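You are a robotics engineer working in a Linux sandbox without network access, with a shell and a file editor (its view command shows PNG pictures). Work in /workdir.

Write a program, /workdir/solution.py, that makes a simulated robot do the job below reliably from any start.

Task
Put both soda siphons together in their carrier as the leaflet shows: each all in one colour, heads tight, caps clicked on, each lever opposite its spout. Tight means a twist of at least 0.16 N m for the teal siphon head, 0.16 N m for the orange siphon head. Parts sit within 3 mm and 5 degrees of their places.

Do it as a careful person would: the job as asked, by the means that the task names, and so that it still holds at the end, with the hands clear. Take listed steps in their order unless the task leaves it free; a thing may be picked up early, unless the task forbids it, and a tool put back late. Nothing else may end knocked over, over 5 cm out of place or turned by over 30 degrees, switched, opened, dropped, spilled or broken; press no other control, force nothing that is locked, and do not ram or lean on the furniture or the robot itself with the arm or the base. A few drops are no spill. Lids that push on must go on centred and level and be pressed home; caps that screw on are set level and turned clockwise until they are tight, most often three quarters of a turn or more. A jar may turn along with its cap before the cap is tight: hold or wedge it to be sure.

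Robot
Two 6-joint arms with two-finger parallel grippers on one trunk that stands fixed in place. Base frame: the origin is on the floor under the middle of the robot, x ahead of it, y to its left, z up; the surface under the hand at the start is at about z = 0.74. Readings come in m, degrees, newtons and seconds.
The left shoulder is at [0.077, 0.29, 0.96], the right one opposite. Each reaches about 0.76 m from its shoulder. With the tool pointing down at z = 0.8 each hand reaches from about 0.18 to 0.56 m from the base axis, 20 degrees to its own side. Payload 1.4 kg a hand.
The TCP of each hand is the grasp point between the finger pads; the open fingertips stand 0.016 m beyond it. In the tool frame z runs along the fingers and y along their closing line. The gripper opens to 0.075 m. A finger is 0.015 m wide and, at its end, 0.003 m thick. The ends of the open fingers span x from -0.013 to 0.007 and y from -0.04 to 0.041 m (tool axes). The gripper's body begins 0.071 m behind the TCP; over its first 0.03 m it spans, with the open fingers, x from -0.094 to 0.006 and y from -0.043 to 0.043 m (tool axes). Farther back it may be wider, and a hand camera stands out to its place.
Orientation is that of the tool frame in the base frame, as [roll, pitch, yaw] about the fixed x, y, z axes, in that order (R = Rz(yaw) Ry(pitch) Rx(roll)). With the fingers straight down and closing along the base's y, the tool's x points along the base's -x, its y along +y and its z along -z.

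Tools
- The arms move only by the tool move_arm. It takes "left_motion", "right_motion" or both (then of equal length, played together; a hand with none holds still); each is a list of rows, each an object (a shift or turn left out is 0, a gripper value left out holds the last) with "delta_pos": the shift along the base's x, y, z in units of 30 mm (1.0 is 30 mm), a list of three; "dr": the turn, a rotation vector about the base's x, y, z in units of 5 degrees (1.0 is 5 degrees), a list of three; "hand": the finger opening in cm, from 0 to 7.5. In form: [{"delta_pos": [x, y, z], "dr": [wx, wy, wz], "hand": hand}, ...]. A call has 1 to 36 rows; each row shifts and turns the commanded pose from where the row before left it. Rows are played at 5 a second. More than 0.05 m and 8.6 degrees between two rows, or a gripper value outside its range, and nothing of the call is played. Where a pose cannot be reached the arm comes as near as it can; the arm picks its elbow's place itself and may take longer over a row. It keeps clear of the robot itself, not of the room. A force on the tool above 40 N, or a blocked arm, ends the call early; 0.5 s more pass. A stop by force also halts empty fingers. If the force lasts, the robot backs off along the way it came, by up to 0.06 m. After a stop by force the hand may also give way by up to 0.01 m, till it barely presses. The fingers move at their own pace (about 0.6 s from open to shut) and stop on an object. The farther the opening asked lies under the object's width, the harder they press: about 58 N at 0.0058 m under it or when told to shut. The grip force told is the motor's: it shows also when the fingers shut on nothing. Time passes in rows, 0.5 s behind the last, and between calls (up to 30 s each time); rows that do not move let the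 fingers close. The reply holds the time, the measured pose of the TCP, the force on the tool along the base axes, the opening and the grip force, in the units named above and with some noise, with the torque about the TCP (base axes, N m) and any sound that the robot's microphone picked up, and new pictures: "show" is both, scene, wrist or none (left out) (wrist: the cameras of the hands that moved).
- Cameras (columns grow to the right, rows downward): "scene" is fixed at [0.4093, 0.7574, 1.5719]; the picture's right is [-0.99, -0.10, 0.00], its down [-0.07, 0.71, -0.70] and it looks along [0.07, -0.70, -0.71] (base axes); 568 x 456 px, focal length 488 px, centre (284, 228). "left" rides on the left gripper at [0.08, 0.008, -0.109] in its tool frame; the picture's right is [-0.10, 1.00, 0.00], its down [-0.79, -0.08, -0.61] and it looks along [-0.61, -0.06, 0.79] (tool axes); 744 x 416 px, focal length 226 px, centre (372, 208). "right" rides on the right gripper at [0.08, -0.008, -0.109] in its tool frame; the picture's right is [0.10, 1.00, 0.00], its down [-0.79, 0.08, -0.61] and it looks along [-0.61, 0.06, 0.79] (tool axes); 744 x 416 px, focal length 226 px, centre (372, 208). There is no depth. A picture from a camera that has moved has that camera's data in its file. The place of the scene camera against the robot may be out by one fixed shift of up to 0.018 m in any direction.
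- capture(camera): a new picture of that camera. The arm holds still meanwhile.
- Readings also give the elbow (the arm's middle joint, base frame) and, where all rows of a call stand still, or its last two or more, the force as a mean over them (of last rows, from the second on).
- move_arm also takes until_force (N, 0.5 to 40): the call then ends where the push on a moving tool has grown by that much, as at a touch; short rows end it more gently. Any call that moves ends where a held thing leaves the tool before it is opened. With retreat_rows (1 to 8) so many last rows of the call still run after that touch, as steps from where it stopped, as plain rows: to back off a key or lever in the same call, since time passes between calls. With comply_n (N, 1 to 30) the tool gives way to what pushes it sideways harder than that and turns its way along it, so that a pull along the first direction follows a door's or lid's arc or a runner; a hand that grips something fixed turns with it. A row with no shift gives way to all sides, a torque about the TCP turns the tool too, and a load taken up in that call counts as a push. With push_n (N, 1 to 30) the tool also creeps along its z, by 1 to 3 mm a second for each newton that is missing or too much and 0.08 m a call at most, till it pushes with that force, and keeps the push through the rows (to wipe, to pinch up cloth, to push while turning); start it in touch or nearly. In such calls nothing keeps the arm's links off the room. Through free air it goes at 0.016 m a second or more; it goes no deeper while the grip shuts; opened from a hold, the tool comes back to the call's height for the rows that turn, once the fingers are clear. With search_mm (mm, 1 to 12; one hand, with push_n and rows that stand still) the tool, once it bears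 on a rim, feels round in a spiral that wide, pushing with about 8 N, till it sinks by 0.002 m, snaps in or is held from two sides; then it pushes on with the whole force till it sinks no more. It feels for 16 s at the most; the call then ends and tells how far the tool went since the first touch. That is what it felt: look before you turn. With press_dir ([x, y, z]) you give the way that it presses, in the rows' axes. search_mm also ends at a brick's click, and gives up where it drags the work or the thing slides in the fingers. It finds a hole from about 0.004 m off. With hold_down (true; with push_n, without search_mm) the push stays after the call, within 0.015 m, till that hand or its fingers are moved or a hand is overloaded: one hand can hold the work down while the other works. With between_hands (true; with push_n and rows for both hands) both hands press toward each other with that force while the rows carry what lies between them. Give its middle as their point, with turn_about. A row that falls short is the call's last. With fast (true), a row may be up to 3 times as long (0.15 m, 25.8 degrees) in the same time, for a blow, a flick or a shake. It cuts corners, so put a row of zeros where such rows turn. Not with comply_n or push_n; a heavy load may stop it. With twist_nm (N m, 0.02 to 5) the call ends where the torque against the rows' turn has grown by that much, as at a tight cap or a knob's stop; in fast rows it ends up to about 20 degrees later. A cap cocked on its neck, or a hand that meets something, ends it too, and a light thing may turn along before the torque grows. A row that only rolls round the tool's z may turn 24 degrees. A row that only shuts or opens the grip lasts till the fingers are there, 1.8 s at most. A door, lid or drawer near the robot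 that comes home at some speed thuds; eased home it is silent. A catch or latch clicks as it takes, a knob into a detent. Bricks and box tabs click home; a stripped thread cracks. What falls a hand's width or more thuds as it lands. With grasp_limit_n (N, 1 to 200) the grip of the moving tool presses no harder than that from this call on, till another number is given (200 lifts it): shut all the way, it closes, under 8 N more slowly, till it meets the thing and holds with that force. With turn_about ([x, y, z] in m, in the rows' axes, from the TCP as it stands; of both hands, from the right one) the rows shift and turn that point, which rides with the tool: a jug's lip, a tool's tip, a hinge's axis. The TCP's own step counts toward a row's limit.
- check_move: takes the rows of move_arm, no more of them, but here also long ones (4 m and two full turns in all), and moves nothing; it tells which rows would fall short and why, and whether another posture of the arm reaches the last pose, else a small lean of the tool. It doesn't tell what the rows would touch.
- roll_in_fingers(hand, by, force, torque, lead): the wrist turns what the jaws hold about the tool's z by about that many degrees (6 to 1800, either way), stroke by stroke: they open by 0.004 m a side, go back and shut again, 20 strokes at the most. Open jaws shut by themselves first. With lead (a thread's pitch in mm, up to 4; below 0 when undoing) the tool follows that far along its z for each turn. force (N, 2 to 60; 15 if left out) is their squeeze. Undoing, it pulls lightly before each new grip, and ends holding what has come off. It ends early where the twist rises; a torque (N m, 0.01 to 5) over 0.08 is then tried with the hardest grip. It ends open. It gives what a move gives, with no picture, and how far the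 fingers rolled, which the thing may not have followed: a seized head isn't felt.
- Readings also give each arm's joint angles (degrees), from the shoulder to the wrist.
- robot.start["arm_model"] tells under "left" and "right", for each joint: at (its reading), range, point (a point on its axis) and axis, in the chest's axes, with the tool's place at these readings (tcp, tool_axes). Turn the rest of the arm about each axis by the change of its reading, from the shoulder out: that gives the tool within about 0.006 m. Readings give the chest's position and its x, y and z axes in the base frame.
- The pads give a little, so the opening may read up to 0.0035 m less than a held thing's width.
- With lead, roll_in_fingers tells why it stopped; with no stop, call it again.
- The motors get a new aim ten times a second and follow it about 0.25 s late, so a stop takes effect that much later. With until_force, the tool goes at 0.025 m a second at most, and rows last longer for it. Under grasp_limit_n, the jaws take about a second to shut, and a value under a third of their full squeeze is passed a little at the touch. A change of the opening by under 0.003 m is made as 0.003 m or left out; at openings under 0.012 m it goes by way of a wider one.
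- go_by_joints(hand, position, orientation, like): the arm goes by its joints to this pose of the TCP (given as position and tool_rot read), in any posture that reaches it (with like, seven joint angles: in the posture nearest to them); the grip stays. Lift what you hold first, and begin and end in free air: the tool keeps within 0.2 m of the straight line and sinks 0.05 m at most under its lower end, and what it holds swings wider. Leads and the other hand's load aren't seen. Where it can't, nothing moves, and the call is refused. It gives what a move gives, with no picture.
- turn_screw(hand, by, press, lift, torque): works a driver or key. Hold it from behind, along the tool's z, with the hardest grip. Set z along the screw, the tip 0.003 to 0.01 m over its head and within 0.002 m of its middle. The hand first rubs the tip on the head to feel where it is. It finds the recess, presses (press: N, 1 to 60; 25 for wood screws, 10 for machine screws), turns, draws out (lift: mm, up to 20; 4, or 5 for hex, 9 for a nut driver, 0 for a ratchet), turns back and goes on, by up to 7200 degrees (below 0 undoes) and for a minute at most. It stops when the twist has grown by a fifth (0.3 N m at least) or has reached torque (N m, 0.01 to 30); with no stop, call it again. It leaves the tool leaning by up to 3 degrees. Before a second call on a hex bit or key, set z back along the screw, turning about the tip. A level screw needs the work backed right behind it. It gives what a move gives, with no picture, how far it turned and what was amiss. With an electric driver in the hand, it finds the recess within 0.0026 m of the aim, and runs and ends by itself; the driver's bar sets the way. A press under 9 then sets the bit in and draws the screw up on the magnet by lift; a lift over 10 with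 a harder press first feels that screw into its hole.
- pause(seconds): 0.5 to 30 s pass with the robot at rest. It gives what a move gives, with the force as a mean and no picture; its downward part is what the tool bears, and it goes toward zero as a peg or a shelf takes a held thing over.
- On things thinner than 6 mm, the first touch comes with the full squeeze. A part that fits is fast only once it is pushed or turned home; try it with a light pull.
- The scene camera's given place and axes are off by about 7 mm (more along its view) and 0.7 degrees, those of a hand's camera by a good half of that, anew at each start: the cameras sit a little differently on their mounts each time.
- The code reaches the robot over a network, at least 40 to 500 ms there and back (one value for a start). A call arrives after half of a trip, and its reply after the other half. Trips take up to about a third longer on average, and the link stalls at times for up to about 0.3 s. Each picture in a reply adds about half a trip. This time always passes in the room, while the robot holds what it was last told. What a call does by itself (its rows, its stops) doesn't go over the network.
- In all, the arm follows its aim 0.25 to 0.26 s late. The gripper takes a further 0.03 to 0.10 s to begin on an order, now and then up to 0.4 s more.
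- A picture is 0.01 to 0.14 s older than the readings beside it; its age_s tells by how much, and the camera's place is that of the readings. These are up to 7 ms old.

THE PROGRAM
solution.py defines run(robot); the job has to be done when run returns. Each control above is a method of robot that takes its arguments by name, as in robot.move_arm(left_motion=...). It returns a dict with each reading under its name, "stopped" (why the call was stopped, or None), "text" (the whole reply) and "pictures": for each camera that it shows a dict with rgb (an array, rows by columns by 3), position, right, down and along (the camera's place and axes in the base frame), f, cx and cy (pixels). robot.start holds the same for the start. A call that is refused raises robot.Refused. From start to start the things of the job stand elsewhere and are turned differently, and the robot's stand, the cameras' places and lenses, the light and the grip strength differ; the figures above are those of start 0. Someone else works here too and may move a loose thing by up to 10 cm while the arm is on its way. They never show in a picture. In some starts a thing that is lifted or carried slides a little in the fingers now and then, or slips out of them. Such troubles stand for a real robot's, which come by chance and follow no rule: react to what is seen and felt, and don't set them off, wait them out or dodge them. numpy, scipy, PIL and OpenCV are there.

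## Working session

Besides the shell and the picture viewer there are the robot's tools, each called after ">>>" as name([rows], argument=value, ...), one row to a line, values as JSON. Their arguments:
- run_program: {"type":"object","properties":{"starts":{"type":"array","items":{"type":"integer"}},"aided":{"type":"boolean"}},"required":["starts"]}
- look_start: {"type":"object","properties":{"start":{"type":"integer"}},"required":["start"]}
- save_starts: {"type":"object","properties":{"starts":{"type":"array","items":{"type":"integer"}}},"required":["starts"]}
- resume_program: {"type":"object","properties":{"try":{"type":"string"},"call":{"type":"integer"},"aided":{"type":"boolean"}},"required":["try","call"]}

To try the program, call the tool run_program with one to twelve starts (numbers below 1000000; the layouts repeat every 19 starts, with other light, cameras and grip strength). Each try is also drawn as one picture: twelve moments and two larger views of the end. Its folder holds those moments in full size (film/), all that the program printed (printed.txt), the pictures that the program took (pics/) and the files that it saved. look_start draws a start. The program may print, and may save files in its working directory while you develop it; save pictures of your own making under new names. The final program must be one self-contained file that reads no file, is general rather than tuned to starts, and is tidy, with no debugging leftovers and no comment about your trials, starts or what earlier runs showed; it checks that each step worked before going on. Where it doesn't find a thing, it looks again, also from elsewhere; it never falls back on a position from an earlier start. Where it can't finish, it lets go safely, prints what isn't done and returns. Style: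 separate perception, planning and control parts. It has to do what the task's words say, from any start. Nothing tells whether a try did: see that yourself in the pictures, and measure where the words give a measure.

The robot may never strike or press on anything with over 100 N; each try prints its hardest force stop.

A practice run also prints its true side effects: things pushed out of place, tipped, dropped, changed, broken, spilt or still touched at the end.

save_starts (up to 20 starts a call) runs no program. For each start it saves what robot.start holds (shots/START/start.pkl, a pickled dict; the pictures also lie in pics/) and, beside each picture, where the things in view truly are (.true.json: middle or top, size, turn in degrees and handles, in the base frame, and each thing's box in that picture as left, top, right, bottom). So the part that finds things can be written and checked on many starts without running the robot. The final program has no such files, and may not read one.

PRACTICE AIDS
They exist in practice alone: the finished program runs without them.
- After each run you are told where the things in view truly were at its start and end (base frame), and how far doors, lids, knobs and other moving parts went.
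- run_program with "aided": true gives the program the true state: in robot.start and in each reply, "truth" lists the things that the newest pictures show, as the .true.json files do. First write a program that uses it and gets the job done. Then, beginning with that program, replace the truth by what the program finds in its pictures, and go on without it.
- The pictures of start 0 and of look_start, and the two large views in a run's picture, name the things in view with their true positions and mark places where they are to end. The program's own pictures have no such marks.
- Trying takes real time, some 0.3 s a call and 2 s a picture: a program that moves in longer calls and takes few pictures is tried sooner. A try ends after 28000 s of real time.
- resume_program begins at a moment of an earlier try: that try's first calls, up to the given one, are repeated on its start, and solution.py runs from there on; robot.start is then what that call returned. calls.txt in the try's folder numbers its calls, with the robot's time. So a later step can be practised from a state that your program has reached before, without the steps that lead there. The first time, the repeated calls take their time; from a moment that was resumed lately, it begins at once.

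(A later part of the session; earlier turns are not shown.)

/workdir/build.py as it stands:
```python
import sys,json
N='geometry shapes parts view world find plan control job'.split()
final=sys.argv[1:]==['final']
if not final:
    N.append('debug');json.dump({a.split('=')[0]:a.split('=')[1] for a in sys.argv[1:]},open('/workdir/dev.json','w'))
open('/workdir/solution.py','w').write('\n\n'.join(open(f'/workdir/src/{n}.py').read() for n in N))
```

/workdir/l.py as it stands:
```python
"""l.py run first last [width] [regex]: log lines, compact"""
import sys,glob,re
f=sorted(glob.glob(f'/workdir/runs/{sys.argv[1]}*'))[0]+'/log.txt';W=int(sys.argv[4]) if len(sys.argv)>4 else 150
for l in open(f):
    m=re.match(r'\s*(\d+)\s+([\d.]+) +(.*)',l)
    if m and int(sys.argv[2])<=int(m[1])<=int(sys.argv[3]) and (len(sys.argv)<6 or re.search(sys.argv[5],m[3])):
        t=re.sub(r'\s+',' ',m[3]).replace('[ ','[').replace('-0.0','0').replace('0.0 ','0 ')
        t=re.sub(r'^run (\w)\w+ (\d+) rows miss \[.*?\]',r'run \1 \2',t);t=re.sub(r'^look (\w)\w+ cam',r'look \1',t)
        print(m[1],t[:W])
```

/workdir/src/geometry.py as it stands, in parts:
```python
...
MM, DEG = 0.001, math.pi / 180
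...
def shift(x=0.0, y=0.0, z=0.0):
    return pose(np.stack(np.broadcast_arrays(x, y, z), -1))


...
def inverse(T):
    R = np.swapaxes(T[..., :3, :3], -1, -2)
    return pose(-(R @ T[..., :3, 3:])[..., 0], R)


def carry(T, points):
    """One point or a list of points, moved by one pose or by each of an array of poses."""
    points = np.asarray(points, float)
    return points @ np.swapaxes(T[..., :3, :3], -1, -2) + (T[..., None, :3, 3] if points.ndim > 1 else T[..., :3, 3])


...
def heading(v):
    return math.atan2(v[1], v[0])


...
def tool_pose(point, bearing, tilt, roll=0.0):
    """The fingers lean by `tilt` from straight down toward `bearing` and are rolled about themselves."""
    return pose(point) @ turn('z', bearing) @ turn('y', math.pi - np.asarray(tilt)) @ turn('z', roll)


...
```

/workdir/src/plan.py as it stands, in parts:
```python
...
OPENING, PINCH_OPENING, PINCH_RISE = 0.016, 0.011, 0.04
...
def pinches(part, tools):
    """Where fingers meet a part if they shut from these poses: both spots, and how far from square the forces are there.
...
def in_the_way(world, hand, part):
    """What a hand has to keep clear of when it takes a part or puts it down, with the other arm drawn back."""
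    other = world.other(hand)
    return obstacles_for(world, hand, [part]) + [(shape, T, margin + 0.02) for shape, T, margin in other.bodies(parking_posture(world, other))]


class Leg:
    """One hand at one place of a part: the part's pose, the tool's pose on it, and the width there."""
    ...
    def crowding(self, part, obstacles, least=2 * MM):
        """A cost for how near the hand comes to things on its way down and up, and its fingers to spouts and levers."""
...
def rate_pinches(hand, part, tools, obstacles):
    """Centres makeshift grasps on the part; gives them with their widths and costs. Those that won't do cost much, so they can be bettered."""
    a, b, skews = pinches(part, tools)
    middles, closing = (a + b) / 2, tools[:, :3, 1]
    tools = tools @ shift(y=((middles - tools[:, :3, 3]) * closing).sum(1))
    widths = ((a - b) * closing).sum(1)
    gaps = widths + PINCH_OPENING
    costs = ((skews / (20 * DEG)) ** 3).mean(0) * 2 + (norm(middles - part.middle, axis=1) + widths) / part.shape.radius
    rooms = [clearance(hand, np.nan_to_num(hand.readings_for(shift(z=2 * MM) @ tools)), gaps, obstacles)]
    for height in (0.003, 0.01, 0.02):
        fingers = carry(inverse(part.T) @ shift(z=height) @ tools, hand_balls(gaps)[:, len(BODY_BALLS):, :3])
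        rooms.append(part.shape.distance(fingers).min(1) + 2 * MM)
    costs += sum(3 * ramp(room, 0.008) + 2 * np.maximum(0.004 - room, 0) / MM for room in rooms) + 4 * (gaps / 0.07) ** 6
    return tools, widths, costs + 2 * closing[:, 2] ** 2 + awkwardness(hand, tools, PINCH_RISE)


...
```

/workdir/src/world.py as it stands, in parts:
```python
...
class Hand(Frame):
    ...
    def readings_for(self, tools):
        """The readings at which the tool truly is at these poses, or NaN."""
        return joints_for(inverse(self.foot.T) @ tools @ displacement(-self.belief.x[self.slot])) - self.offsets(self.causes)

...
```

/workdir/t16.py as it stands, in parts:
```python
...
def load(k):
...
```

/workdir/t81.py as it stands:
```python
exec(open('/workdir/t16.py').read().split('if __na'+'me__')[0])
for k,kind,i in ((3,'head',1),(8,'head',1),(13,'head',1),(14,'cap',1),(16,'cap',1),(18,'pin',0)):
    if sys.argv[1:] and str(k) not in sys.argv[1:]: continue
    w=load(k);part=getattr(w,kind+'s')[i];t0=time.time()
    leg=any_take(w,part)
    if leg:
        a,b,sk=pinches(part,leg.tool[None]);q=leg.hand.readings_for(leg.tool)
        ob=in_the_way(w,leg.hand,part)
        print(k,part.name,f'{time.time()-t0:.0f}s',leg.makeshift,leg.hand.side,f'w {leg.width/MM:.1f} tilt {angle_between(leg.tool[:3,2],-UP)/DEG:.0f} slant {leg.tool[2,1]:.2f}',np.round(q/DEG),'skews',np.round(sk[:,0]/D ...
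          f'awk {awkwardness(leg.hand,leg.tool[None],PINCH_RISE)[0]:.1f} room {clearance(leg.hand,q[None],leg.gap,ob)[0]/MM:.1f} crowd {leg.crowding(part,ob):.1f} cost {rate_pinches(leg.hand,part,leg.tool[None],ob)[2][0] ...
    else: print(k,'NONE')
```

```bash
cd /workdir && cat src/control.py && grep -n "JOINT_LOW\|JOINT_HIGH" src/*.py | head -5; cat t16.py | head -40
```

```text
# ======================================================================================
# Control: one arm
# ======================================================================================

class Setback(Exception):
    """Something didn't go as planned; the step may be tried anew."""


def eased(rows):
    """Fractions of a way, row by row: speeding up over three rows, and slowing down over the last three."""
    middles = np.arange(rows) + 0.5
    speeds = np.minimum(np.minimum(middles, rows - middles), 3)
    return np.cumsum(speeds) / speeds.sum()


def row_lengths(postures):
    """How many rows of the longest kind each step between these postures would fill."""
    tools = forward(np.array(postures))
    steps = mismatch(tools[:-1], tools[1:])
    return np.maximum(norm(steps[:, :3], axis=1) / 0.046, norm(steps[:, 3:], axis=1) / (8 * DEG))


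class Arm:
    """Drives an arm joint by joint. Each joint is a spring with dry friction, so its command has to lead it."""
    STIFFNESS = np.array([80, 80, 80, 10, 10, 10.0])
    FRICTION = np.array([[0.45, 0.47, 0.2, 0.58, 0.64, 0.68], [0, 0.11, 0.14, 0.41, 0.65, 0]]) * DEG  # unloaded, and for each N m
    BREAKAWAY, KICK_GAIN = np.array([1.1, 1.1, 0.85, 0.75, 0.75, 0.7]), np.array([2.4, 1.8, 2.4, 2.4, 2.4, 2.4])
    SCATTER = np.array([0.05, 0.07, 0.17, 0.09, 0.05, 0.05]) * DEG  # of the smallest turns
    STRETCHED = 55 * DEG  # with its elbow straighter than this, the arm is hard to steer
    WAYS, SUBSETS = np.array([[1], [-1]]), np.array(list(itertools.product((0, 1), repeat=6)))[1:]

    def __init__(self, robot, world, hand):
        self.robot, self.world, self.hand = robot, world, hand
        self.leads, self.kicks = self.WAYS * np.ones(6), self.WAYS * self.BREAKAWAY  # for both ways, in units of the friction
        self.command, self.heard, self.shut, self.opening = hand.reading.copy(), '', False, hand.gap
        self.grip_gap = 0.0  # the fingers' gap when they were last shut
        self.clear_height = 0.0  # straight below this, the hand is down among things

    def friction(self, reading):
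        return self.FRICTION[0] + self.FRICTION[1] * abs(weight_torques(reading))

    def yielding(self, force, reading=None):
        """How far the joints' commands must lie off for the tool to exert a force."""
        frames = self.hand.frames(self.hand.reading if reading is None else reading)
        return joint_twists(frames, frames[6, :3, 3])[:3].T @ force / self.STIFFNESS

    @property
    def burden(self):
        load = self.world.load_of(self.hand)
        return UP * (0 if load is None else WEIGHTS[load.kind])

    @property
    def slack(self):
        """The commands' offset at which no joint creeps."""
        return self.leads.mean(0) * self.friction(self.hand.reading) + self.yielding(self.burden)

    def call(self, method, path=None, **arguments):
        try:
            reply = method(**arguments)
        except self.robot.Refused as refusal:
            raise Setback(f'a move of the {self.hand.name} was refused: {refusal}') from refusal
        self.world.clock = reply['clock']
        self.hand.follow(reply, path)
        self.world.other(self.hand).follow(reply)
        self.heard += ''.join(line for line in reply['text'].split('\n') if line.startswith('heard'))
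        return reply

    def wait(self, seconds):
        return self.call(self.robot.pause, seconds=seconds)

    def reset_command(self):
        """Makes the robot's own command the pose at which the hand is; it drifts over many calls, and after a stop it isn't known."""
        reply, side = self.wait(0.5), self.hand.side
        self.command, self.leads = self.hand.joints_in(reply), self.leads - self.leads.mean(0)
        self.call(self.robot.go_by_joints, hand=side, position=reply[f'{side}_position'], orientation=reply[f'{side}_tool_rot'],
                  like=reply[f'{side}_joint angles'])

    def play(self, rows, path=None, **options):
        reply = self.call(self.robot.move_arm, path, **{f'{self.hand.side}_motion': rows}, **options)
        if reply['stopped'] or 'out of reach' in reply['text']:
            for load in self.world.loads() if 'left the tool' in (reply['stopped'] or '') else ():
                load.lose()
            self.reset_command()
            raise Setback(reply['stopped'] or f"the {self.hand.name} can't reach there")
        return reply

    def send(self, commands, path, gap=None):
        """Plays joint commands as rows, split up where a row would be too long."""
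        stations = [self.command]
        for command, length in zip(commands, row_lengths([self.command, *commands])):
            stations += list(np.linspace(stations[-1], command, 2 + int(length))[1:])
        for first in range(0, len(stations) - 1, 36):
            own = np.array(stations[first:first + 37])
            steps = mismatch(forward(own[:-1]), forward(own[1:])) / six(0.03, 5 * DEG)
            rows = [{'delta_pos': step[:3].tolist(), 'dr': step[3:].tolist()} for step in steps]
            if gap is not None:
                rows[0]['hand'], self.shut, self.opening = float(np.clip(100 * gap, 0, 7.5)), False, gap
            reply = self.play(rows, path)
            self.command = own[-1]
        return reply

    def leading(self, path):
        """The commands that draw the joints along a path, the way each one turns at last, and how far."""
        if not np.isfinite(path).all():
            raise Setback(f"the {self.hand.name} can't reach there")
        start, burden = self.hand.reading, self.burden
        moving = np.ptp(np.vstack([start, path]), axis=0) > 0.3 * DEG
        commands, way, turned_at = [], np.zeros(6), start
        for k, q in enumerate(path):
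            ahead = path[min(k + 2, len(path) - 1)] - (path[k - 1] if k else start)
            new_way = np.where(moving & (abs(ahead) > 0.1 * DEG), np.sign(ahead), way)
            kick, turned_at = 1 + 0.3 * (new_way != way), np.where(new_way != way, q, turned_at)
            way = new_way
            lead = self.leads.mean(0) + way * kick * (self.leads[0] - self.leads[1]) / 2
            commands.append(np.where(moving, q, start) + lead * self.friction(q) + self.yielding(burden, q))
        return np.array(commands), way, abs(path[-1] - turned_at)

    def run(self, path, gap=None, free=True):
        """Follows joint readings row by row. In free air, what is left of the way corrects the leads."""
        commands, way, last_stretch = self.leading(path)
        self.send([*commands, commands[-1], commands[-1], np.where(way != 0, path[-1], self.hand.reading) + self.slack], path, gap)
        miss = path[-1] - self.hand.reading
        if free and abs(miss).max() > 4 * DEG:
            self.reset_command()
            raise Setback(f"the {self.hand.name} didn't get there")
        if free:
            self.leads += 0.25 * (miss / self.friction(path[-1])).clip(-0.6, 0.6) * (last_stretch > 2 * DEG) * (way == self.WAYS)

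    def bear_down(self, path, pushes):
        """Follows joint readings while pushing down by so much in each row. Returns the torque about z at their end.

        The robot stops an arm that lags too far behind its command, sooner in a call's last row.
        """
        gives = np.array([self.yielding(-UP, q) for q in path])
        lags = np.array([row_lengths([q, q + give])[0] for q, give in zip(path, gives)])
        pushes = np.minimum(pushes, np.append(np.full(len(path) - 1, 4.3), 2.0) / lags)
        reply = self.send(self.leading(path)[0] + gives * pushes[:, None], path)
        self.send([self.hand.reading + self.slack], [self.hand.reading])
        return reply[f'{self.hand.side}_wrist_torque'][2]

    def press(self, force):
        """Pushes down with about that force for a moment."""
        pushes = force * np.array([0.3, 0.6, 0.85, 1, 1, 1, 0.6, 0.25])
        self.bear_down(np.tile(self.hand.reading, (len(pushes), 1)), pushes)

    def follow_route(self, route, gap=None):
        path, self.clear_height = [self.hand.reading], 0.0
        for q in route:
            rows = 3 + int(max(10 * row_lengths(np.linspace(path[-1], q, 9)).max(), span(path[-1], q) / 0.04))
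            path += list(path[-1] + np.outer(eased(rows), q - path[-1]))
        self.run(np.array(path[1:]), gap)

    def glide(self, tool, step=0.012, **options):
        """Moves the tool along a straight line, by about `step` in each row."""
        way = mismatch(self.hand.T, tool)
        rows = 2 + int(max(norm(way[:3]), 0.15 * norm(way[3:])) / step)
        self.run(self.hand.readings_for(between(self.hand.T, tool, eased(rows))), **options)

    def pulse(self, turns):
        """Turns joints by about so much with one short kick, and learns how hard they need to be kicked."""
        start, ways, friction = self.hand.reading, np.sign(turns) == self.WAYS, self.friction(self.hand.reading)

        def strength(turned):
            return np.sign(turns) * self.KICK_GAIN * np.sqrt(np.maximum(turned * np.sign(turns), 0) / friction)

        for turns in np.outer(0.7 ** np.arange(8), turns):  # a kick that took two rows would carry much too far
            kicked = start + self.slack + friction * ((self.kicks * ways).sum(0) + strength(turns))
            if row_lengths([self.command, kicked])[0] < 1:
                break
        self.send([kicked, start + self.slack + turns], [start + turns])
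        self.kicks = self.kicks + ways * np.clip(0.4 * (strength(turns) - strength(self.hand.reading - start)), -0.15, 0.15)
        self.kicks = self.WAYS * np.clip(self.WAYS * self.kicks, self.BREAKAWAY - 0.5, self.BREAKAWAY + 0.8)

    def error(self, tool, point, tolerance, axes=np.eye(3)):
        """What is left of the way to `tool` at a point that rides with it, and the joints' effects, in tolerances."""
        T = self.hand.T
        weights = block_diag(axes.T, axes.T) / tolerance[:, None]
        miss = mismatch(pose(point), tool @ inverse(T) @ pose(point))
        return weights @ miss, weights @ joint_twists(self.hand.frames(self.hand.reading), point)

    def trim(self, tool, tolerance, point=None, axes=np.eye(3), pulses=12):
        """Nudges the tool to within a tolerance of a pose, each time with those joints that promise most."""
        held = np.zeros(3) if point is None else carry(inverse(self.hand.T), point)
        for _ in range(pulses):
            miss, J = self.error(tool, carry(self.hand.T, held), tolerance, axes)
            if abs(miss).max() < 1:
                return True
            effects, used = (J * J).sum(0), J.T * self.SUBSETS[..., None]
            options = np.linalg.solve(used @ used.transpose(0, 2, 1) + np.diag(0.1 * effects), used @ miss[:, None])[..., 0]
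            left = norm(miss - options @ J.T, axis=1) ** 2 + (0.1 * options ** 2 + self.SUBSETS * self.SCATTER ** 2) @ effects
            turns = options[left.argmin()]
            if span(turns, 0) > 0.014:
                self.glide(tool)
            else:
                self.pulse(turns)
        return abs(self.error(tool, carry(self.hand.T, held), tolerance, axes)[0]).max() < 1

    def fingers(self, gap, force=None):
        """Opens the fingers to a gap, or shuts them with a force."""
        self.shut, self.opening = force is not None, gap or self.opening
        self.play([{'hand': float(np.clip(100 * gap, 0, 7.5))}], **({'grasp_limit_n': force} if self.shut else {}))
        self.grip_gap = self.hand.gap

    def check_grip(self):
        load = self.world.load_of(self.hand)
        if load is not None and self.hand.gap < 0.4 * self.grip_gap:
            load.lose()
            raise Setback(f'the {load.name} has slipped out of the fingers')
src/geometry.py:128:JOINT_LOW = np.array([-140, -88, 28, -88, -88, -118]) * DEG
src/geometry.py:129:JOINT_HIGH = np.array([140, 118, 175, 88, 88, 118]) * DEG
src/plan.py:63:    room = np.nan_to_num(np.minimum(readings - JOINT_LOW, JOINT_HIGH - readings), nan=0.0)
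exec(open('/workdir/dev.py').read())
SEAT={'seal':(.148,.035),'tube':(.033,.155),'head':(.145,.05),'pin':(.181,.045),'cap':(.1913,.05)}
def load(k):
    st=pickle.load(open(f'shots/{k}/start.pkl','rb'));TR={}
    for n in('scene','left','right'):
        for t in json.load(open(f'shots/{k}/pics/000_{n}.true.json'))['things']: TR[t['name'],tuple(t['centre'])]=t
    w=World(st);seed(w,TR.values())
    w.table_edge=(w.carrier.T[1,3] if w.carrier.found else -0.13)-0.64
    if not w.leaflet.found:
        V=[w.view_of(n,st['pictures'][n]) for n in w.cameras]
        for v in V: w.remember(v)
        w.leaflet.reset(Finder(w,V).leaflet_pose(),np.zeros(6),Thing.SLIDES)
    return w
def upto(k,kind,idx):
    w=load(k)
    for group in (w.bottles,w.seals,w.tubes,w.heads,w.pins,w.caps):
        if group[0].kind in('seal','tube','pin'): group.sort(key=lambda t:-t.T[1,3])
        for i,part in enumerate(group):
            B=w.carrier.T@shift(0,POCKET_Y*(1-2*i),POCKET_FLOOR);h,rise=SEAT.get(part.kind,(0,.063));G=B@shift(z=h)@turn('z',math.pi)
            if (part.kind,i)==(kind,idx): return w,part,(G[None] if part.kind=='cap' else G@turn('z',SPINS)),rise
            part.reset(G,np.zeros(6),Thing.SLIDES)
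def why(T,station,n=6):
    w=T.world;E=np.nonzero(T.station==station)[0];print('  station',station,len(E),'edges');res=[]
    for e in E[np.argsort(T.cost[E])][:150]:
        leg=T.leg(e);R=leg.hand.readings_for(shift(z=np.linspace(0.004,leg.rise,4))@leg.tool)
        c={t.name:clearance(leg.hand,R,leg.width+OPENING,[(t.shape,t.T,0.01 if t is w.leaflet else 0)]).min() for t in w.known() if t is not T.part}
        c['room']=clearance(leg.hand,R,leg.width+OPENING,[]).min()-1e-6;c['self']=clearance(leg.hand,R,leg.width+OPENING,[(T.part.shape,leg.place,-0.003)]).min()
        m=min(c,key=c.get);res.append((c[m],m,leg))
    for c,m,leg in sorted(res,key=lambda r:-r[0])[:n]: print(f'    {c/MM:.1f} {m}',leg.hand.side,f'lean {math.degrees(math.acos(-leg.grasp[2,2])):.0f} tilt {angle_between(leg.tool[:3,2],-UP)/DEG:.0f} bearing {heading(leg.tool[:2,2])/DEG:.0f}',np.round(leg.hand.readings_for(leg.tool)/DEG))
if __name__=='__main__':
  for k,kind,i,s in ((3,'cap',1,1),(10,'cap',0,1),(3,'head',1,0),(13,'head',1,0),(14,'cap',1,0),(5,'cap',0,0),(8,'head',1,0),(18,'pin',0,0)):
    w,part,goals,rise=upto(k,kind,i)
    print(k,part.name,np.round(part.middle,3),'axis',part.T[:3,2],'x',part.T[:3,0],'carrier',w.carrier.T[:2,3],'leaflet',w.leaflet.T[:2,3],heading(w.leaflet.T[:2,0])/DEG)
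    why(Transfer(w,part,goals,(0.045,rise)),s,4)
```

```bash
cd /workdir && python3 l.py 032_start32 25 75 170 | grep -v " pulse " | cut -c1-175 | head -70; python3 t81.py
```

```text
25 run r 12 [0.1 -0.5 -0.2 -0.1 -0.1 0.0]
26 look s 2.1mm 0.11deg wcarrier:395/99 tbottle:168/99 obottle:144/99 bstand:174/98^1.1 wtube:66/99^1.0 wtube:62/99^1.1
26 look s 2.2mm 0.07deg wcarrier:396/99^2.2 tbottle:164/99^2.0 obottle:146/99^2.1 bstand:177/98^2.5 wtube:66/99^2.4 wtube:62/99^2.4
26 look l 0.5mm 0.21deg wcarrier:187/96^1.6 tbottle:255/99^1.0 bstand:157/99^1.6 wtube:130/97^1.1
26 look r 1.0mm 0.61deg wcarrier:175/98^7.1 tbottle:150/99^7.6 obottle:195/99^9.3 bstand:82/99^5.1
26 look l 1.9mm 0.63deg wcarrier:164/96^2.6 tbottle:240/99^1.8 obottle:238/99^2.0 bstand:42/99^4.5
26 look l 0.7mm 0.16deg wcarrier:247/96 tbottle:298/99 obottle:57/99 bstand:196/99 wtube:123/99^1.5 wtube:122/96^1.1
26 look l 0.5mm 0.36deg wcarrier:538/97^1.5 obottle:156/98 bstand:274/99^2.7 wtube:165/99^3.0 wtube:162/97^3.0
26 look l 0.9mm 0.40deg wcarrier:486/99^3.6 obottle:181/99^3.0
26 look l 2.3mm 0.18deg tbottle:284/99^1.8 obottle:316/99^2.0
26 look r 1.5mm 0.17deg wcarrier:231/99 bstand:248/99^1.2 wtube:70/88^2.3 wtube:124/98^1.4
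26 look r 4.3mm 0.42deg wcarrier:233/97^2.3 tbottle:213/99^4.1 bstand:217/99^2.3 wtube:129/99^2.1 wtube:148/99^2.2
26 look r 0.8mm 0.17deg wcarrier:537/99^1.7 tbottle:296/99^1.9 obottle:81/99^1.8 wtube:111/99^1.2
26 look r 1.4mm 0.20deg wcarrier:543/98^2.0 obottle:149/99^2.7 wtube:44/99^1.5 wtube:87/99^1.4
26 look r 1.2mm 0.35deg wcarrier:90/97^2.7 bstand:139/99^1.5 wtube:165/99^1.2
26 look s 0.2mm 0.00deg wcarrier:395/99 tbottle:164/99 obottle:140/99 bstand:176/98 wtube:66/99 wtube:60/99
26 find teal head ['0.75/90', '0.68/90', '0.68/90', '0.65/90', '0.63/90', '0.60/90', '0.57/90', '0.57/90'] [0.48 -0.35 0.76]
26 trial 0.65 [-0.5 -0.87 0. ]
26 trial 0.66 [-0.26 -0.97 0. ]
26 trial 0.61 [-0.71 -0.71 0. ]
26 trial 0.26 [0.26 0.97 0. ]
26 trial 0.32 [0.5 0.87 0. ]
26 trial 0.24 [0.71 0.71 0. ]
26 trial 0.22 [0.87 0.5 0. ]
26 trial 0.39 [-0.87 -0.5 0. ]
26 find orange head ['0.69/90', '0.67/90', '0.64/90', '0.63/90', '0.59/90', '0.59/90'] [0.77 -0.19 0.76]
26 trial 0.72 [-0.97 0.26 0. ]
26 trial 0.72 [-1. 0. 0.]
26 trial 0.36 [0.97 -0.26 0. ]
26 trial 0.37 [1. 0. 0.]
26 trial 0.64 [-0.87 0.5 0. ]
26 trial 0.37 [0.87 -0.5 0. ]
26 find teal cap ['0.72/0'] [0.64 -0.3 0.74]
26 find orange cap ['0.55/0'] [0.65 -0.39 0.74]
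26 find red seal ['0.72/0', '0.69/0'] [0.54 -0.19 0.74]
26 trial 0.75 [0. 0. 1.]
26 trial 0.79 [0. 0. 1.]
26 find red seal ['0.72/0'] [0.54 -0.19 0.74]
26 find brass pin ['0.38/0', '0.35/0'] [0.39 -0.23 0.74]
26 trial 0.57 [0. 0. 1.]
26 trial 0.50 [0. 0. 1.]
26 find brass pin ['0.35/0'] [0.34 -0.24 0.74]
26 FOUND edge -0.666 vs -0.668 pleaflet[0.895 0.082] wcarrier[0.601 028] tbottle[0.423 0.273] obottle[0.726 0.203] bstand[0.467 -0.221] wtube[0.467 -0.189] wtube[0.466 -0.25
26 STEP move
26 take_anyhow orange head
26 take orange head right lean 52 at [0.77 -0.18 0.76] q [5. 77. 43. 16. 14. -35.]
29 run r 30 [-1.2 -0.1 -4.5 0 0.6 -0.2]
30 look r 1.5mm 0.07deg wcarrier:342/99^1.3 ohead:231/99^2.0 tcap:180/99^1.5
30 trim 0 calls [0.8 1.1 11.0 0.3 -0.9 0.7] -> [0.8 1.1 11.0 0.3 -0.9 0.7] True
31 run r 3 [-3.0 -0.3 -8.4 -0.2 0.9 0.0]
32 look r 0.8mm 0.08deg wcarrier:603/99 ohead:289/98 tcap:210/99
33 trim 1 calls [2.8 0.4 -2.9 0.2 -1.0 0] -> [0.8 -0.5 0.2 0.4 -0.4 0.4] True
34 look r 0.4mm 0.09deg wcarrier:620/99 ohead:319/98 tcap:198/99
34 trim 0 calls [-0.2 -0.4 -0.1 0.5 -0.5 0.5] -> [-0.2 -0.4 -0.1 0.5 -0.5 0.5] True
35 fingers (0, 40) 24.0
36 TEXT ['stopped in row 8 (right hand): the held thing left the tool; the commanded pose is now the measured one']
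38 SETBACK stopped in row 8 (right hand): the held thing left the tool; the commanded pose is now the measured one
38 STEP move
38 recover 
40 fingers (np.float64(0.0412),) 40.8
40 search orange head
41 look s 0.2mm 0.01deg wcarrier:395/99 tbottle:166/99 obottle:140/99 bstand:174/98 wtube:66/99 wtube:62/99 thead:78/97 rseal:56/99 rseal:40/99 bpin:36/98 bpin:36/99
42 look l 1.3mm 0.21deg wcarrier:154/97 tbottle:197/99 obottle:241/99 rseal:76/99
43 look r 0.5mm 0.06deg wcarrier:257/99 tcap:136/99
43 find orange head ['0.66/0', '0.51/107', '0.51/107', '0.51/90', '0.51/90', '0.50/107', '0.48/90', '0.47/107', '0.46/90', '0.46/107', '0.44/107', '0.43/90', '0.42/90'] [0.7
43 trial 0.71 [0. 0. 1.]
43 trial 0.19 [0.68 -0.68 -0.29]
43 trial 0.13 [0.48 -0.83 -0.29]
43 trial 0.22 [0.5 -0.87 0. ]
43 trial 0.15 [0.71 -0.71 0. ]
3 orange head 7s True right w 40.2 tilt 59 slant -0.48 [ 5. 80. 39.  4. 22. 48.] skews [20. 12. 13. 19. 23.] ends [21.  2.  2.] [-19.   7.   2.] awk 0.7 room 10.3 crowd 0.6 cost 5.5
8 orange head 20s True right w 40.4 tilt 40 slant -0.46 [23. 68. 51. 24. 18. 70.] skews [16. 11. 12. 18. 19.] ends [21.  1.  3.] [-19.   7.   5.] awk 0.1 room 9.8 crowd 0.6 cost 4.3
13 orange head 0s False right w 25.2 tilt 42 slant 0.34 [  8.  76.  39.  23.   3. -27.] skews [15. 12. 12. 18. 23.] ends [-12.  -0.  54.] [13.  0. 54.] awk 0.8 room 4.9 crowd 0.0 cost 4.9
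14 orange cap 6s True right w 35.4 tilt 59 slant -0.41 [-18.  84.  33.   4.  11.  36.] skews [28. 24. 25. 24. 26.] ends [-10. -14.  10.] [12. 11. 23.] awk 2.4 room 2.4 crowd 0.4 cost 9.8
16 orange cap 11s True right w 33.4 tilt 35 slant 0.06 [ 15.  67.  51.  32. -21. -40.] skews [ 9. 10. 10.  9. 13.] ends [-11.  12.  21.] [ 12. -12.  17.] awk 0.1 room 11.1 crowd 0.3 cost 2.1
18 brass pin 6s True right w 17.7 tilt 45 slant 0.41 [ 14.  76.  39.  20.  -8. -44.] skews [12. 10. 10. 15. 25.] ends [ 1.  7. 31.] [ 0. -8. 22.] awk 0.9 room 3.9 crowd 0.5 cost 4.4
```

```bash
cd /workdir && cat > t82.py <<'E'
exec(open('/workdir/t16.py').read().split('if __na'+'me__')[0])
w=load(14);part=w.caps[1];hand=w.hands['right'];print(part.T[:3,3],heading(part.T[:2,0])/DEG)
ob=in_the_way(w,hand,part)
for x,z in((-24,22),(-30,22),(-36,20),(-41,16)):
  for tilt in (30,40,50,60):
    p=carry(part.T,np.array([x,0,z])*MM)
    T=(tool_pose(p,heading(part.T[:2,0]),tilt*DEG,0)@shift(MM,0,-0.011))[None]
    t,wd,c=rate_pinches(hand,part,T,ob);a,b,sk=pinches(part,t)
    leg=Leg(hand,part.T,inverse(part.T)@t[0],wd[0],PINCH_RISE,makeshift=True)
    print(x,z,tilt,'w %.1f cost %.1f'%(wd[0]/MM,c[0]),np.round(sk[:,0]/DEG),np.round(hand.readings_for(t[0])/DEG),'crowd',leg.crowding(part,ob) if np.isfinite(c[0]) else None)
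E
python3 t82.py; cat src/find.py
```

```text
[ 0.75 -0.52  0.74] -126.0
-24 22 30 w 11.0 cost inf [29. 23. 28. 14. 30.] [ -12.   nan   nan   nan  -27. -117.] crowd None
-24 22 40 w 11.0 cost inf [29. 35. 23. 20. 37.] [ -10.   nan   nan   nan  -35. -122.] crowd None
-24 22 50 w 10.9 cost inf [22. 35. 36. 24. 35.] [  -9.   nan   nan   nan  -43. -129.] crowd None
-24 22 60 w 11.0 cost inf [17. 36. 36. 24. 35.] [  -7.   nan   nan   nan  -49. -138.] crowd None
-30 22 30 w 10.9 cost inf [37. 27. 28. 24. 36.] [ -12.   nan   nan   nan  -27. -117.] crowd None
-30 22 40 w 10.9 cost inf [37. 33. 39. 25. 47.] [ -10.   nan   nan   nan  -35. -123.] crowd None
-30 22 50 w 10.9 cost inf [26. 37. 39. 34. 47.] [  -8.   nan   nan   nan  -43. -129.] crowd None
-30 22 60 w 10.9 cost inf [28. 29. 39. 32. 48.] [  -7.   nan   nan   nan  -49. -138.] crowd None
-36 20 30 w 10.9 cost inf [29. 24. 28. 36. 44.] [ -12.   nan   nan   nan  -27. -118.] crowd None
-36 20 40 w 10.9 cost inf [29. 28. 28. 37. 53.] [ -10.   nan   nan   nan  -35. -123.] crowd None
-36 20 50 w 10.9 cost inf [30. 27. 28. 37. 56.] [  -8.   nan   nan   nan  -42. -130.] crowd None
-36 20 60 w 10.9 cost inf [29. 26. 28. 34. 56.] [  -6.   nan   nan   nan  -49. -139.] crowd None
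-41 16 30 w 10.9 cost inf [37. 34. 39. 39. 58.] [ -11.   nan   nan   nan  -27. -118.] crowd None
-41 16 40 w 10.9 cost inf [38. 37. 37. 40. 59.] [  -9.   nan   nan   nan  -35. -123.] crowd None
-41 16 50 w 11.0 cost inf [40. 38. 40. 59. 62.] [  -7.   nan   nan   nan  -42. -130.] crowd None
-41 16 60 w 10.9 cost inf [58. 40. 40. 60. 62.] [  -6.   nan   nan   nan  -49. -139.] crowd None
# ======================================================================================
# Perception: finding things
# ======================================================================================

TABLE_X, TABLE_WIDTH = (0.17, 0.95), 1.33
HIGHLIGHT = cv2.getStructuringElement(cv2.MORPH_ELLIPSE, (27, 27))  # gaps in a glossy thing's colour, at the scale of matching


class Finder:
    """Looks for things on the table in some views, wherever nothing else is known to be."""
    CLEAR_SPIN, NUDGES = 15, np.arange(-3.75, 4, 0.5) * DEG

    def __init__(self, world, views):
        self.world, self.views = world, views
        for view in views:
            view.T = view.camera.T

    def uncovered(self, view, thing):
        """255 where the picture shows neither the robot nor another known thing."""
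        cover = view.robot_cover.copy()
        for other in self.world.things:
            if other.rides_on(thing) and other.colour not in GREYS:
                cover[view.masks[other.colour] > 127] = 255
            elif other in self.world.known() and other not in (thing, self.world.leaflet):
                view.paint(cover, other.shape.solids, other.T)
        return 255 - cv2.dilate(cover, np.ones((3, 3), np.uint8))

    @staticmethod
    def match(view, free, thing, T, slack):
        """Slides the silhouette up to `slack` pixels over its colour: the best score, the share in view, the slide."""
        pixels, depths = view.project(carry(T, thing.shape.skin[::7]))
        if not view.shows(pixels, depths).any() or depths.min() < 0.03:
            return 0.0, 0.0, np.zeros(2)
        extent = np.ptp(pixels, axis=0)
        scale = min(3.0, 44 / extent.max())
        corner, size = pixels.min(0) - 6 / scale, (extent * scale).astype(int) + 13
        inside = np.zeros(size[::-1], np.uint8)
        view.paint(inside, [s for s in thing.shape.solids if s.colour == thing.colour], T, corner, scale, 1)
        ring = cv2.dilate(inside, np.ones((7, 7), np.uint8)) - inside
        pad = int(slack * scale) + 1
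        warp = np.column_stack([np.eye(2) * scale, (0.5 - corner) * scale - 0.5 + pad])
        mask, free = (cv2.warpAffine(image, warp, tuple(size + 2 * pad)) / np.float32(255) for image in (view.patches(thing.colour), free))
        if thing.colour not in GREYS:
            mask = (mask + cv2.morphologyEx(mask, cv2.MORPH_CLOSE, HIGHLIGHT) * 3) / 4
        seen = cv2.matchTemplate(free, inside.astype(np.float32), cv2.TM_CCORR)
        scores = cv2.matchTemplate(mask * free, (2.0 * inside - 0.8 * ring).astype(np.float32), cv2.TM_CCORR) - seen
        best, area = np.unravel_index(scores.argmax(), scores.shape), max(1, inside.sum())
        weight = min(1.0, math.sqrt(area) / scale / 20)
        return weight * scores[best] / area, weight * seen[best] / area, (np.array(best[::-1]) - pad) / scale

    def possible(self, view, point):
        leaflet = self.world.leaflet
        back = inverse(leaflet.T)
        return (TABLE_X[0] < point[0] < TABLE_X[1] and -0.06 < point[1] - self.world.table_edge < TABLE_WIDTH
                and not (leaflet.found and leaflet.shape.hides(carry(back, [point]), carry(back, view.T[:3, 3]))[0]))

    def guesses(self, view, free, thing, near):
        """For each patch of the thing's colour and each way to rest, the poses that fit the patch best."""
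        patches = cv2.morphologyEx((view.patches(thing.colour) & free > 127).astype(np.uint8), cv2.MORPH_CLOSE, np.ones((3, 3), np.uint8))
        _, _, stats, middles = cv2.connectedComponentsWithStats(patches)
        for (_, _, width, height, area), pixel in zip(stats[1:], middles[1:]):
            for lean, spins in RESTS[thing.kind][:None if thing.upset else 1]:
                rest = resting(thing.shape, lean, spins[0] if spins else 0)
                spot = view.at_height(pixel, carry(rest, thing.shape.middle)[2])
                span = np.ptp(thing.shape.solids[0].skin, axis=0).mean() * view.f / view.project(spot)[1]
                if area < max(8, 0.1 * span ** 2) or not self.possible(view, spot) or near and norm(spot[:2] - near[0][:2]) > near[1]:
                    continue
                trials = []
                for yaw in range(0, 360, 4 if thing.kind == 'tube' else 15) if spins else range(0, 180, 6) if thing.kind in ('carrier', 'stand') else [0]:
                    T = shift(*spot[:2]) @ turn('z', yaw * DEG) @ rest
                    score, _, slide = self.match(view, free, thing, T, max(width, height, span) / 2)
                    trials.append((score, pose(view.at_height(pixel + slide, spot[2]) - spot) @ T))
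                trials.sort(key=lambda trial: -trial[0])
                yield from (T for score, T in trials[:4] if score > 0.03)

    def agreement(self, frees, thing, T):
        """How well all the views bear out a pose, from -1 to 1."""
        results = [self.match(view, free, thing, T, 1.5 + 2 * MM * view.f / norm(T[:3, 3] - view.T[:3, 3]))
                   for view, free in zip(self.views, frees)]
        return sum(result[0] for result in results) / (0.3 + sum(result[1] for result in results))

    def candidates(self, thing, near):
        """Poses on the table that differ in place or in how the axis points, the best supported first: each with its agreement and its view."""
        frees = [self.uncovered(view, thing) for view in self.views]
        guesses = [(T, self.agreement(frees, thing, T), view) for view, free in zip(self.views, frees) for T in self.guesses(view, free, thing, near)]
        chosen = []
        for guess in sorted(guesses, key=lambda guess: -guess[1]):
            if all(angle_between(guess[0][:3, 2], T[:3, 2]) > 12 * DEG or norm((guess[0] - T)[:2, 3]) > 0.015 for T, _, _ in chosen):
                chosen.append(guess)
        return [guess for guess in chosen[:16] if guess[1] > 0.6 * chosen[0][1]]

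    def place(self, thing, T, view):
        spread = six((6 * MM, 6 * MM, 0), (0, 0, 8 * DEG)) + (abs(T[2, 2]) < 0.5) * six(0.2 * MM, 2 * DEG)
        thing.reset(T, spread, Thing.SLIDES, camera=view.camera)

    def trial(self, thing, T, view):
        """The share of the thing's edges that the views show once it is fitted from this pose."""
        belief, edges = self.world.belief, np.array([0.0, 10.0])
        x, P = belief.x.copy(), belief.P.copy()
        self.place(thing, T, view)
        views = sorted(self.views, key=lambda other: norm(T[:3, 3] - other.T[:3, 3]) / other.f)[:4]
        for other in views:
            self.world.fit(other, [thing])
        for other in views:
            for sighting in self.world.fit(other, [thing]).values():
                edges += sighting.outline.spacing * np.array([np.sum(sighting.clear / (1 + (sighting.misses / 0.7) ** 2)), len(sighting.outline)])
        belief.x, belief.P, thing.found = x, P, False
        for other in views:
            other.T = other.camera.T
        return edges[0] / edges[1]

    def find(self, thing, near=None):
        """Puts a thing where the views show it. If they only hint at a place, that is returned; `near` is a point and a radius."""
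        thing.found = False
        candidates = self.candidates(thing, near)
        good = [(self.with_spin(thing, T), view) for T, agreement, view in candidates if agreement > (0.15 if thing.kind == 'pin' else 0.25)]
        if good:
            small = thing.upset or thing.shape.radius < 0.06
            self.place(thing, *(max(good, key=lambda guess: self.trial(thing, *guess)) if small and len(good) > 1 else good[0]))
        return [carry(T, thing.shape.middle) for T, agreement, _ in candidates[:not good] if agreement > 0.05]

    def spin_scores(self, thing, T, spins):
        """How well the spout or lever lies on edges in the pictures at each of these turns about the axis, and at nudges from it."""
        metal, body = Shape(thing.shape.solids[1:]), Shape(thing.shape.solids[:1])
        others = [(other.shape, other.T, 0) for other in self.world.known() if other is not thing]
        scores, offsets, poses = np.zeros((len(spins), len(self.NUDGES))), np.arange(-7, 7.1, 0.5), T @ turn('z', spins)
        for view in self.views:
            outlines = [Outline(view, metal, spun, 50) for spun in poses]
            drop_hidden(view, outlines, [(body, T, 0), *others, *view.robot_bodies])
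            for row, outline, spun in zip(scores, outlines, poses):
                outline.keep(outline.rim | (thing.kind == 'cap'))
                if len(outline):
                    moves = np.outer(outline.slopes(view, spun)[1] @ adjoint(T)[:, 5], self.NUDGES).clip(-5, 5)
                    places = np.stack(np.broadcast_arrays(2 * (moves - offsets[0]), np.arange(len(outline))[:, None]), -1)
                    row += outline.spacing * (sample(outline.ridges(view, offsets), places) - 0.2).sum(0)
        return scores

    def spin_error(self, thing):
        """By how much a head or cap is turned about its own axis from where it is believed to be, and whether that shows clearly."""
        spins = np.arange(-176, 180, 8) * DEG
        scores, errors = self.spin_scores(thing, thing.T, spins).ravel(), np.add.outer(spins, self.NUDGES).ravel()
        merits = scores - np.minimum((errors / (2 * DEG)) ** 2, self.CLEAR_SPIN) - abs(errors)
        weights = np.exp((merits - merits.max()) / 3) * (abs(errors - errors[merits.argmax()]) < 10 * DEG)
        error = np.average(errors, weights=weights)
        return error, scores[merits.argmax()] > self.CLEAR_SPIN and np.average((errors - error) ** 2, weights=weights) < (0.7 * DEG) ** 2

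    def with_spin(self, thing, T):
        """Completes a pose that was found by colour alone; of two ways round, a fixture keeps the nearer."""
        if thing.kind in ('carrier', 'stand'):
            return T @ turn('z', math.pi * (T[:3, 0] @ thing.T[:3, 0] < 0))
        if thing.kind in ROUND:
            return T
        spins = np.arange(0, 360, 8) * DEG
        if abs(T[2, 2]) < 0.5:
            lean = angle_between(T[:3, 2], UP) / DEG
            spins = np.array(min(RESTS[thing.kind], key=lambda rest: abs(rest[0] - lean))[1]) * DEG
            T = T @ turn('z', math.pi - heading(T[2, :2] * [1, -1]))
        return T @ turn('z', spins[self.spin_scores(thing, T, spins).max(1).argmax()])

    def leaflet_pose(self):
        """The pose at which the leaflet's rim has light paper inside and something darker outside."""
        width, height, lean = LEAFLET
        t = np.linspace(0.03, 0.97, 10)[:, None]
        corners = np.array([(0, -width / 2, 0), (0, -width / 2, height), (0, width / 2, height), (0, width / 2, 0)]) * MM
        sides = list(zip(corners, np.roll(corners, -1, 0)))
        rim = np.vstack([a + t * (b - a) for a, b in sides])
        outward = np.repeat([unit(np.cross(b - a, (-1, 0, 0))) for a, b in sides], len(t), 0)
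        best, spans = np.array([0.75, 0, 0]), np.array([0.2, 0.5, 40 * DEG])
        for step in (0.02, 0.008, 0.003):
            trials = best + np.array(list(itertools.product(*(np.arange(-s, s + 1e-6, d) for s, d in zip(spans, np.array([1, 1, 4]) * step)))))
            poses = shift(trials[:, 0], trials[:, 1], TABLE) @ turn('z', trials[:, 2]) @ turn('y', lean * DEG)
            scores = np.zeros(len(trials))
            for view in self.views:
                light = cv2.GaussianBlur(view.light, (0, 0), 1.5)
                (inner, depths), (outer, _) = (view.project(carry(poses, rim + sign * step * outward)) for sign in (-0.7, 0.7))
                clear = view.shows(inner, depths) & view.shows(outer, depths) & (sample(view.robot_cover, outer) == 0)
                inner, outer = sample(light, inner), sample(light, outer)
                scores += (clear * (inner > 110) * (np.clip((inner - outer) / 35, -1, 1) - 0.3)).sum(1) - 0.3 * (clear * (inner <= 110)).sum(1)
            best, spans = trials[scores.argmax()], np.array([2, 2, 8]) * step
        return shift(best[0], best[1], TABLE) @ turn('z', best[2])

    def table_edge(self):
        """The y at which the light table gives way to the dark wall, or None if that isn't in view."""
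        ys, xs = np.arange(-0.95, -0.4, 0.004), np.arange(0.26, 0.85, 0.02)
        scores = np.zeros(len(ys))
        for view in self.views:
            strips = np.stack(np.broadcast_arrays(xs, np.append(ys + 0.015, ys - 0.015)[:, None], TABLE), -1)
            pixels, depths = view.project(strips)
            clear = np.logical_and(*np.split(view.shows(pixels, depths) & (sample(view.robot_cover, pixels) == 0), 2))
            inner, outer = np.split(sample(view.rgb, pixels).mean(-1), 2)
            scores += (clear * np.clip((inner - outer) / (inner + 1), -0.4, 0.4)).sum(1) / (0.2 + abs(view.T[1, 3] + 0.6))
        return ys[scores.argmax()] if scores.max() > 3 else None
```

```bash
cd /workdir && python3 t80.py 031_start52 031_start54 031_start56 031_start41 031_start46 031_start51; cp -r src old/src_032; sed -i 's/costs + 2 \* closing\[:, 2\] \*\* 2 + awk/costs + 25 * closing[:, 2] ** 2 + awk/' src/plan.py; python3 build.py; python3 t81.py 3 8 14 16 18; cp old/src_032/plan.py src/plan.py
```

```text
031_start52 57 orange cap right lean 59 gap 34.0 then ['33.5'] [25. 27. 27. 26. 69.] ends [-10.01 -13.35  12.01] [10.17  8.65 25.75] slant -0.42
031_start54 39 orange cap right lean 37 gap 33.5 then ['33.2'] [10. 14. 12. 17. 26.] ends [-10.52  12.77  21.18] [ 11.71 -11.85  16.71] slant 0.08
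031_start56 37 teal head right lean 38 gap 24.8 then [] [12. 69. 13. 14. 18.] ends [-12.53  -0.02  53.21] [12.59 -0.28 52.67] slant 0.26
031_start56 77 brass pin right lean 46 gap 16.8 then ['16.3'] [24. 15. 29. 69. 71.] ends [ 1.3   7.26 31.81] [-3.12 -7.18 25.26] slant 0.40
031_start41 46 orange head right lean 145 gap 40.2 then ['39.8'] [26. 16. 26. 31. 39.] ends [20.65  1.93  5.04] [-16.98  11.58   3.58] slant -0.50
031_start46 35 orange head left lean 53 gap 0.0 then ['0.0'] [56. 19. 71. 39. 43.] ends [-16.95  11.61   7.29] [19.37  6.89  0.03] slant 0.40
031_start46 63 orange head right lean 143 gap 44.8 then ['42.6'] [20. 24. 20. 18. 45.] ends [20.08  4.25  0.32] [-20.27  -3.07  14.75] slant -0.05
031_start51 37 orange head right lean 52 gap 0.0 then [] [49. 61. 69. 13. 14.] ends [-14.21   8.54  46.33] [15.78  3.9  46.51] slant 0.50
031_start51 74 orange head right lean 67 gap 23.6 then [] [87. 61. 75. 17. 24.] ends [-8.56 12.57 47.7 ] [11.6  -4.92 53.16] slant 0.67
3 orange head 8s True right w 40.7 tilt 61 slant -0.45 [ 4. 82. 37.  3. 26. 47.] skews [13. 11. 13. 19. 19.] ends [21.  1.  5.] [-20.   6.   5.] awk 0.9 room 4.2 crowd 0.7 cost 9.9
8 orange head 17s True right w 57.9 tilt 51 slant 0.01 [22. 71. 53.  7. 21. 18.] skews [11. 11. 11. 11. 11.] ends [15.  6. 46.] [-19.  -7.   0.] awk 0.1 room 6.7 crowd 0.6 cost 5.7
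14 orange cap 7s True right w 32.0 tilt 58 slant -0.36 [-17.  83.  34.   4.   3.  27.] skews [30. 23. 26. 31. 35.] ends [-10. -13.  12.] [14.  4. 25.] awk 1.5 room 4.0 crowd 0.4 cost 13.2
16 orange cap 13s True right w 33.2 tilt 38 slant 0.02 [ 16.  67.  53.  29. -24. -36.] skews [ 9.  8.  8. 13. 18.] ends [-12.  12.  20.] [ 13. -11.  19.] awk 0.1 room 11.7 crowd 0.4 cost 2.3
18 brass pin 6s True right w 15.5 tilt 45 slant -0.12 [14. 76. 36. 22.  8. 17.] skews [17. 19. 18. 16. 25.] ends [-6.  4. 27.] [ 5. -6. 31.] awk 2.0 room 2.1 crowd 0.2 cost 6.6
```

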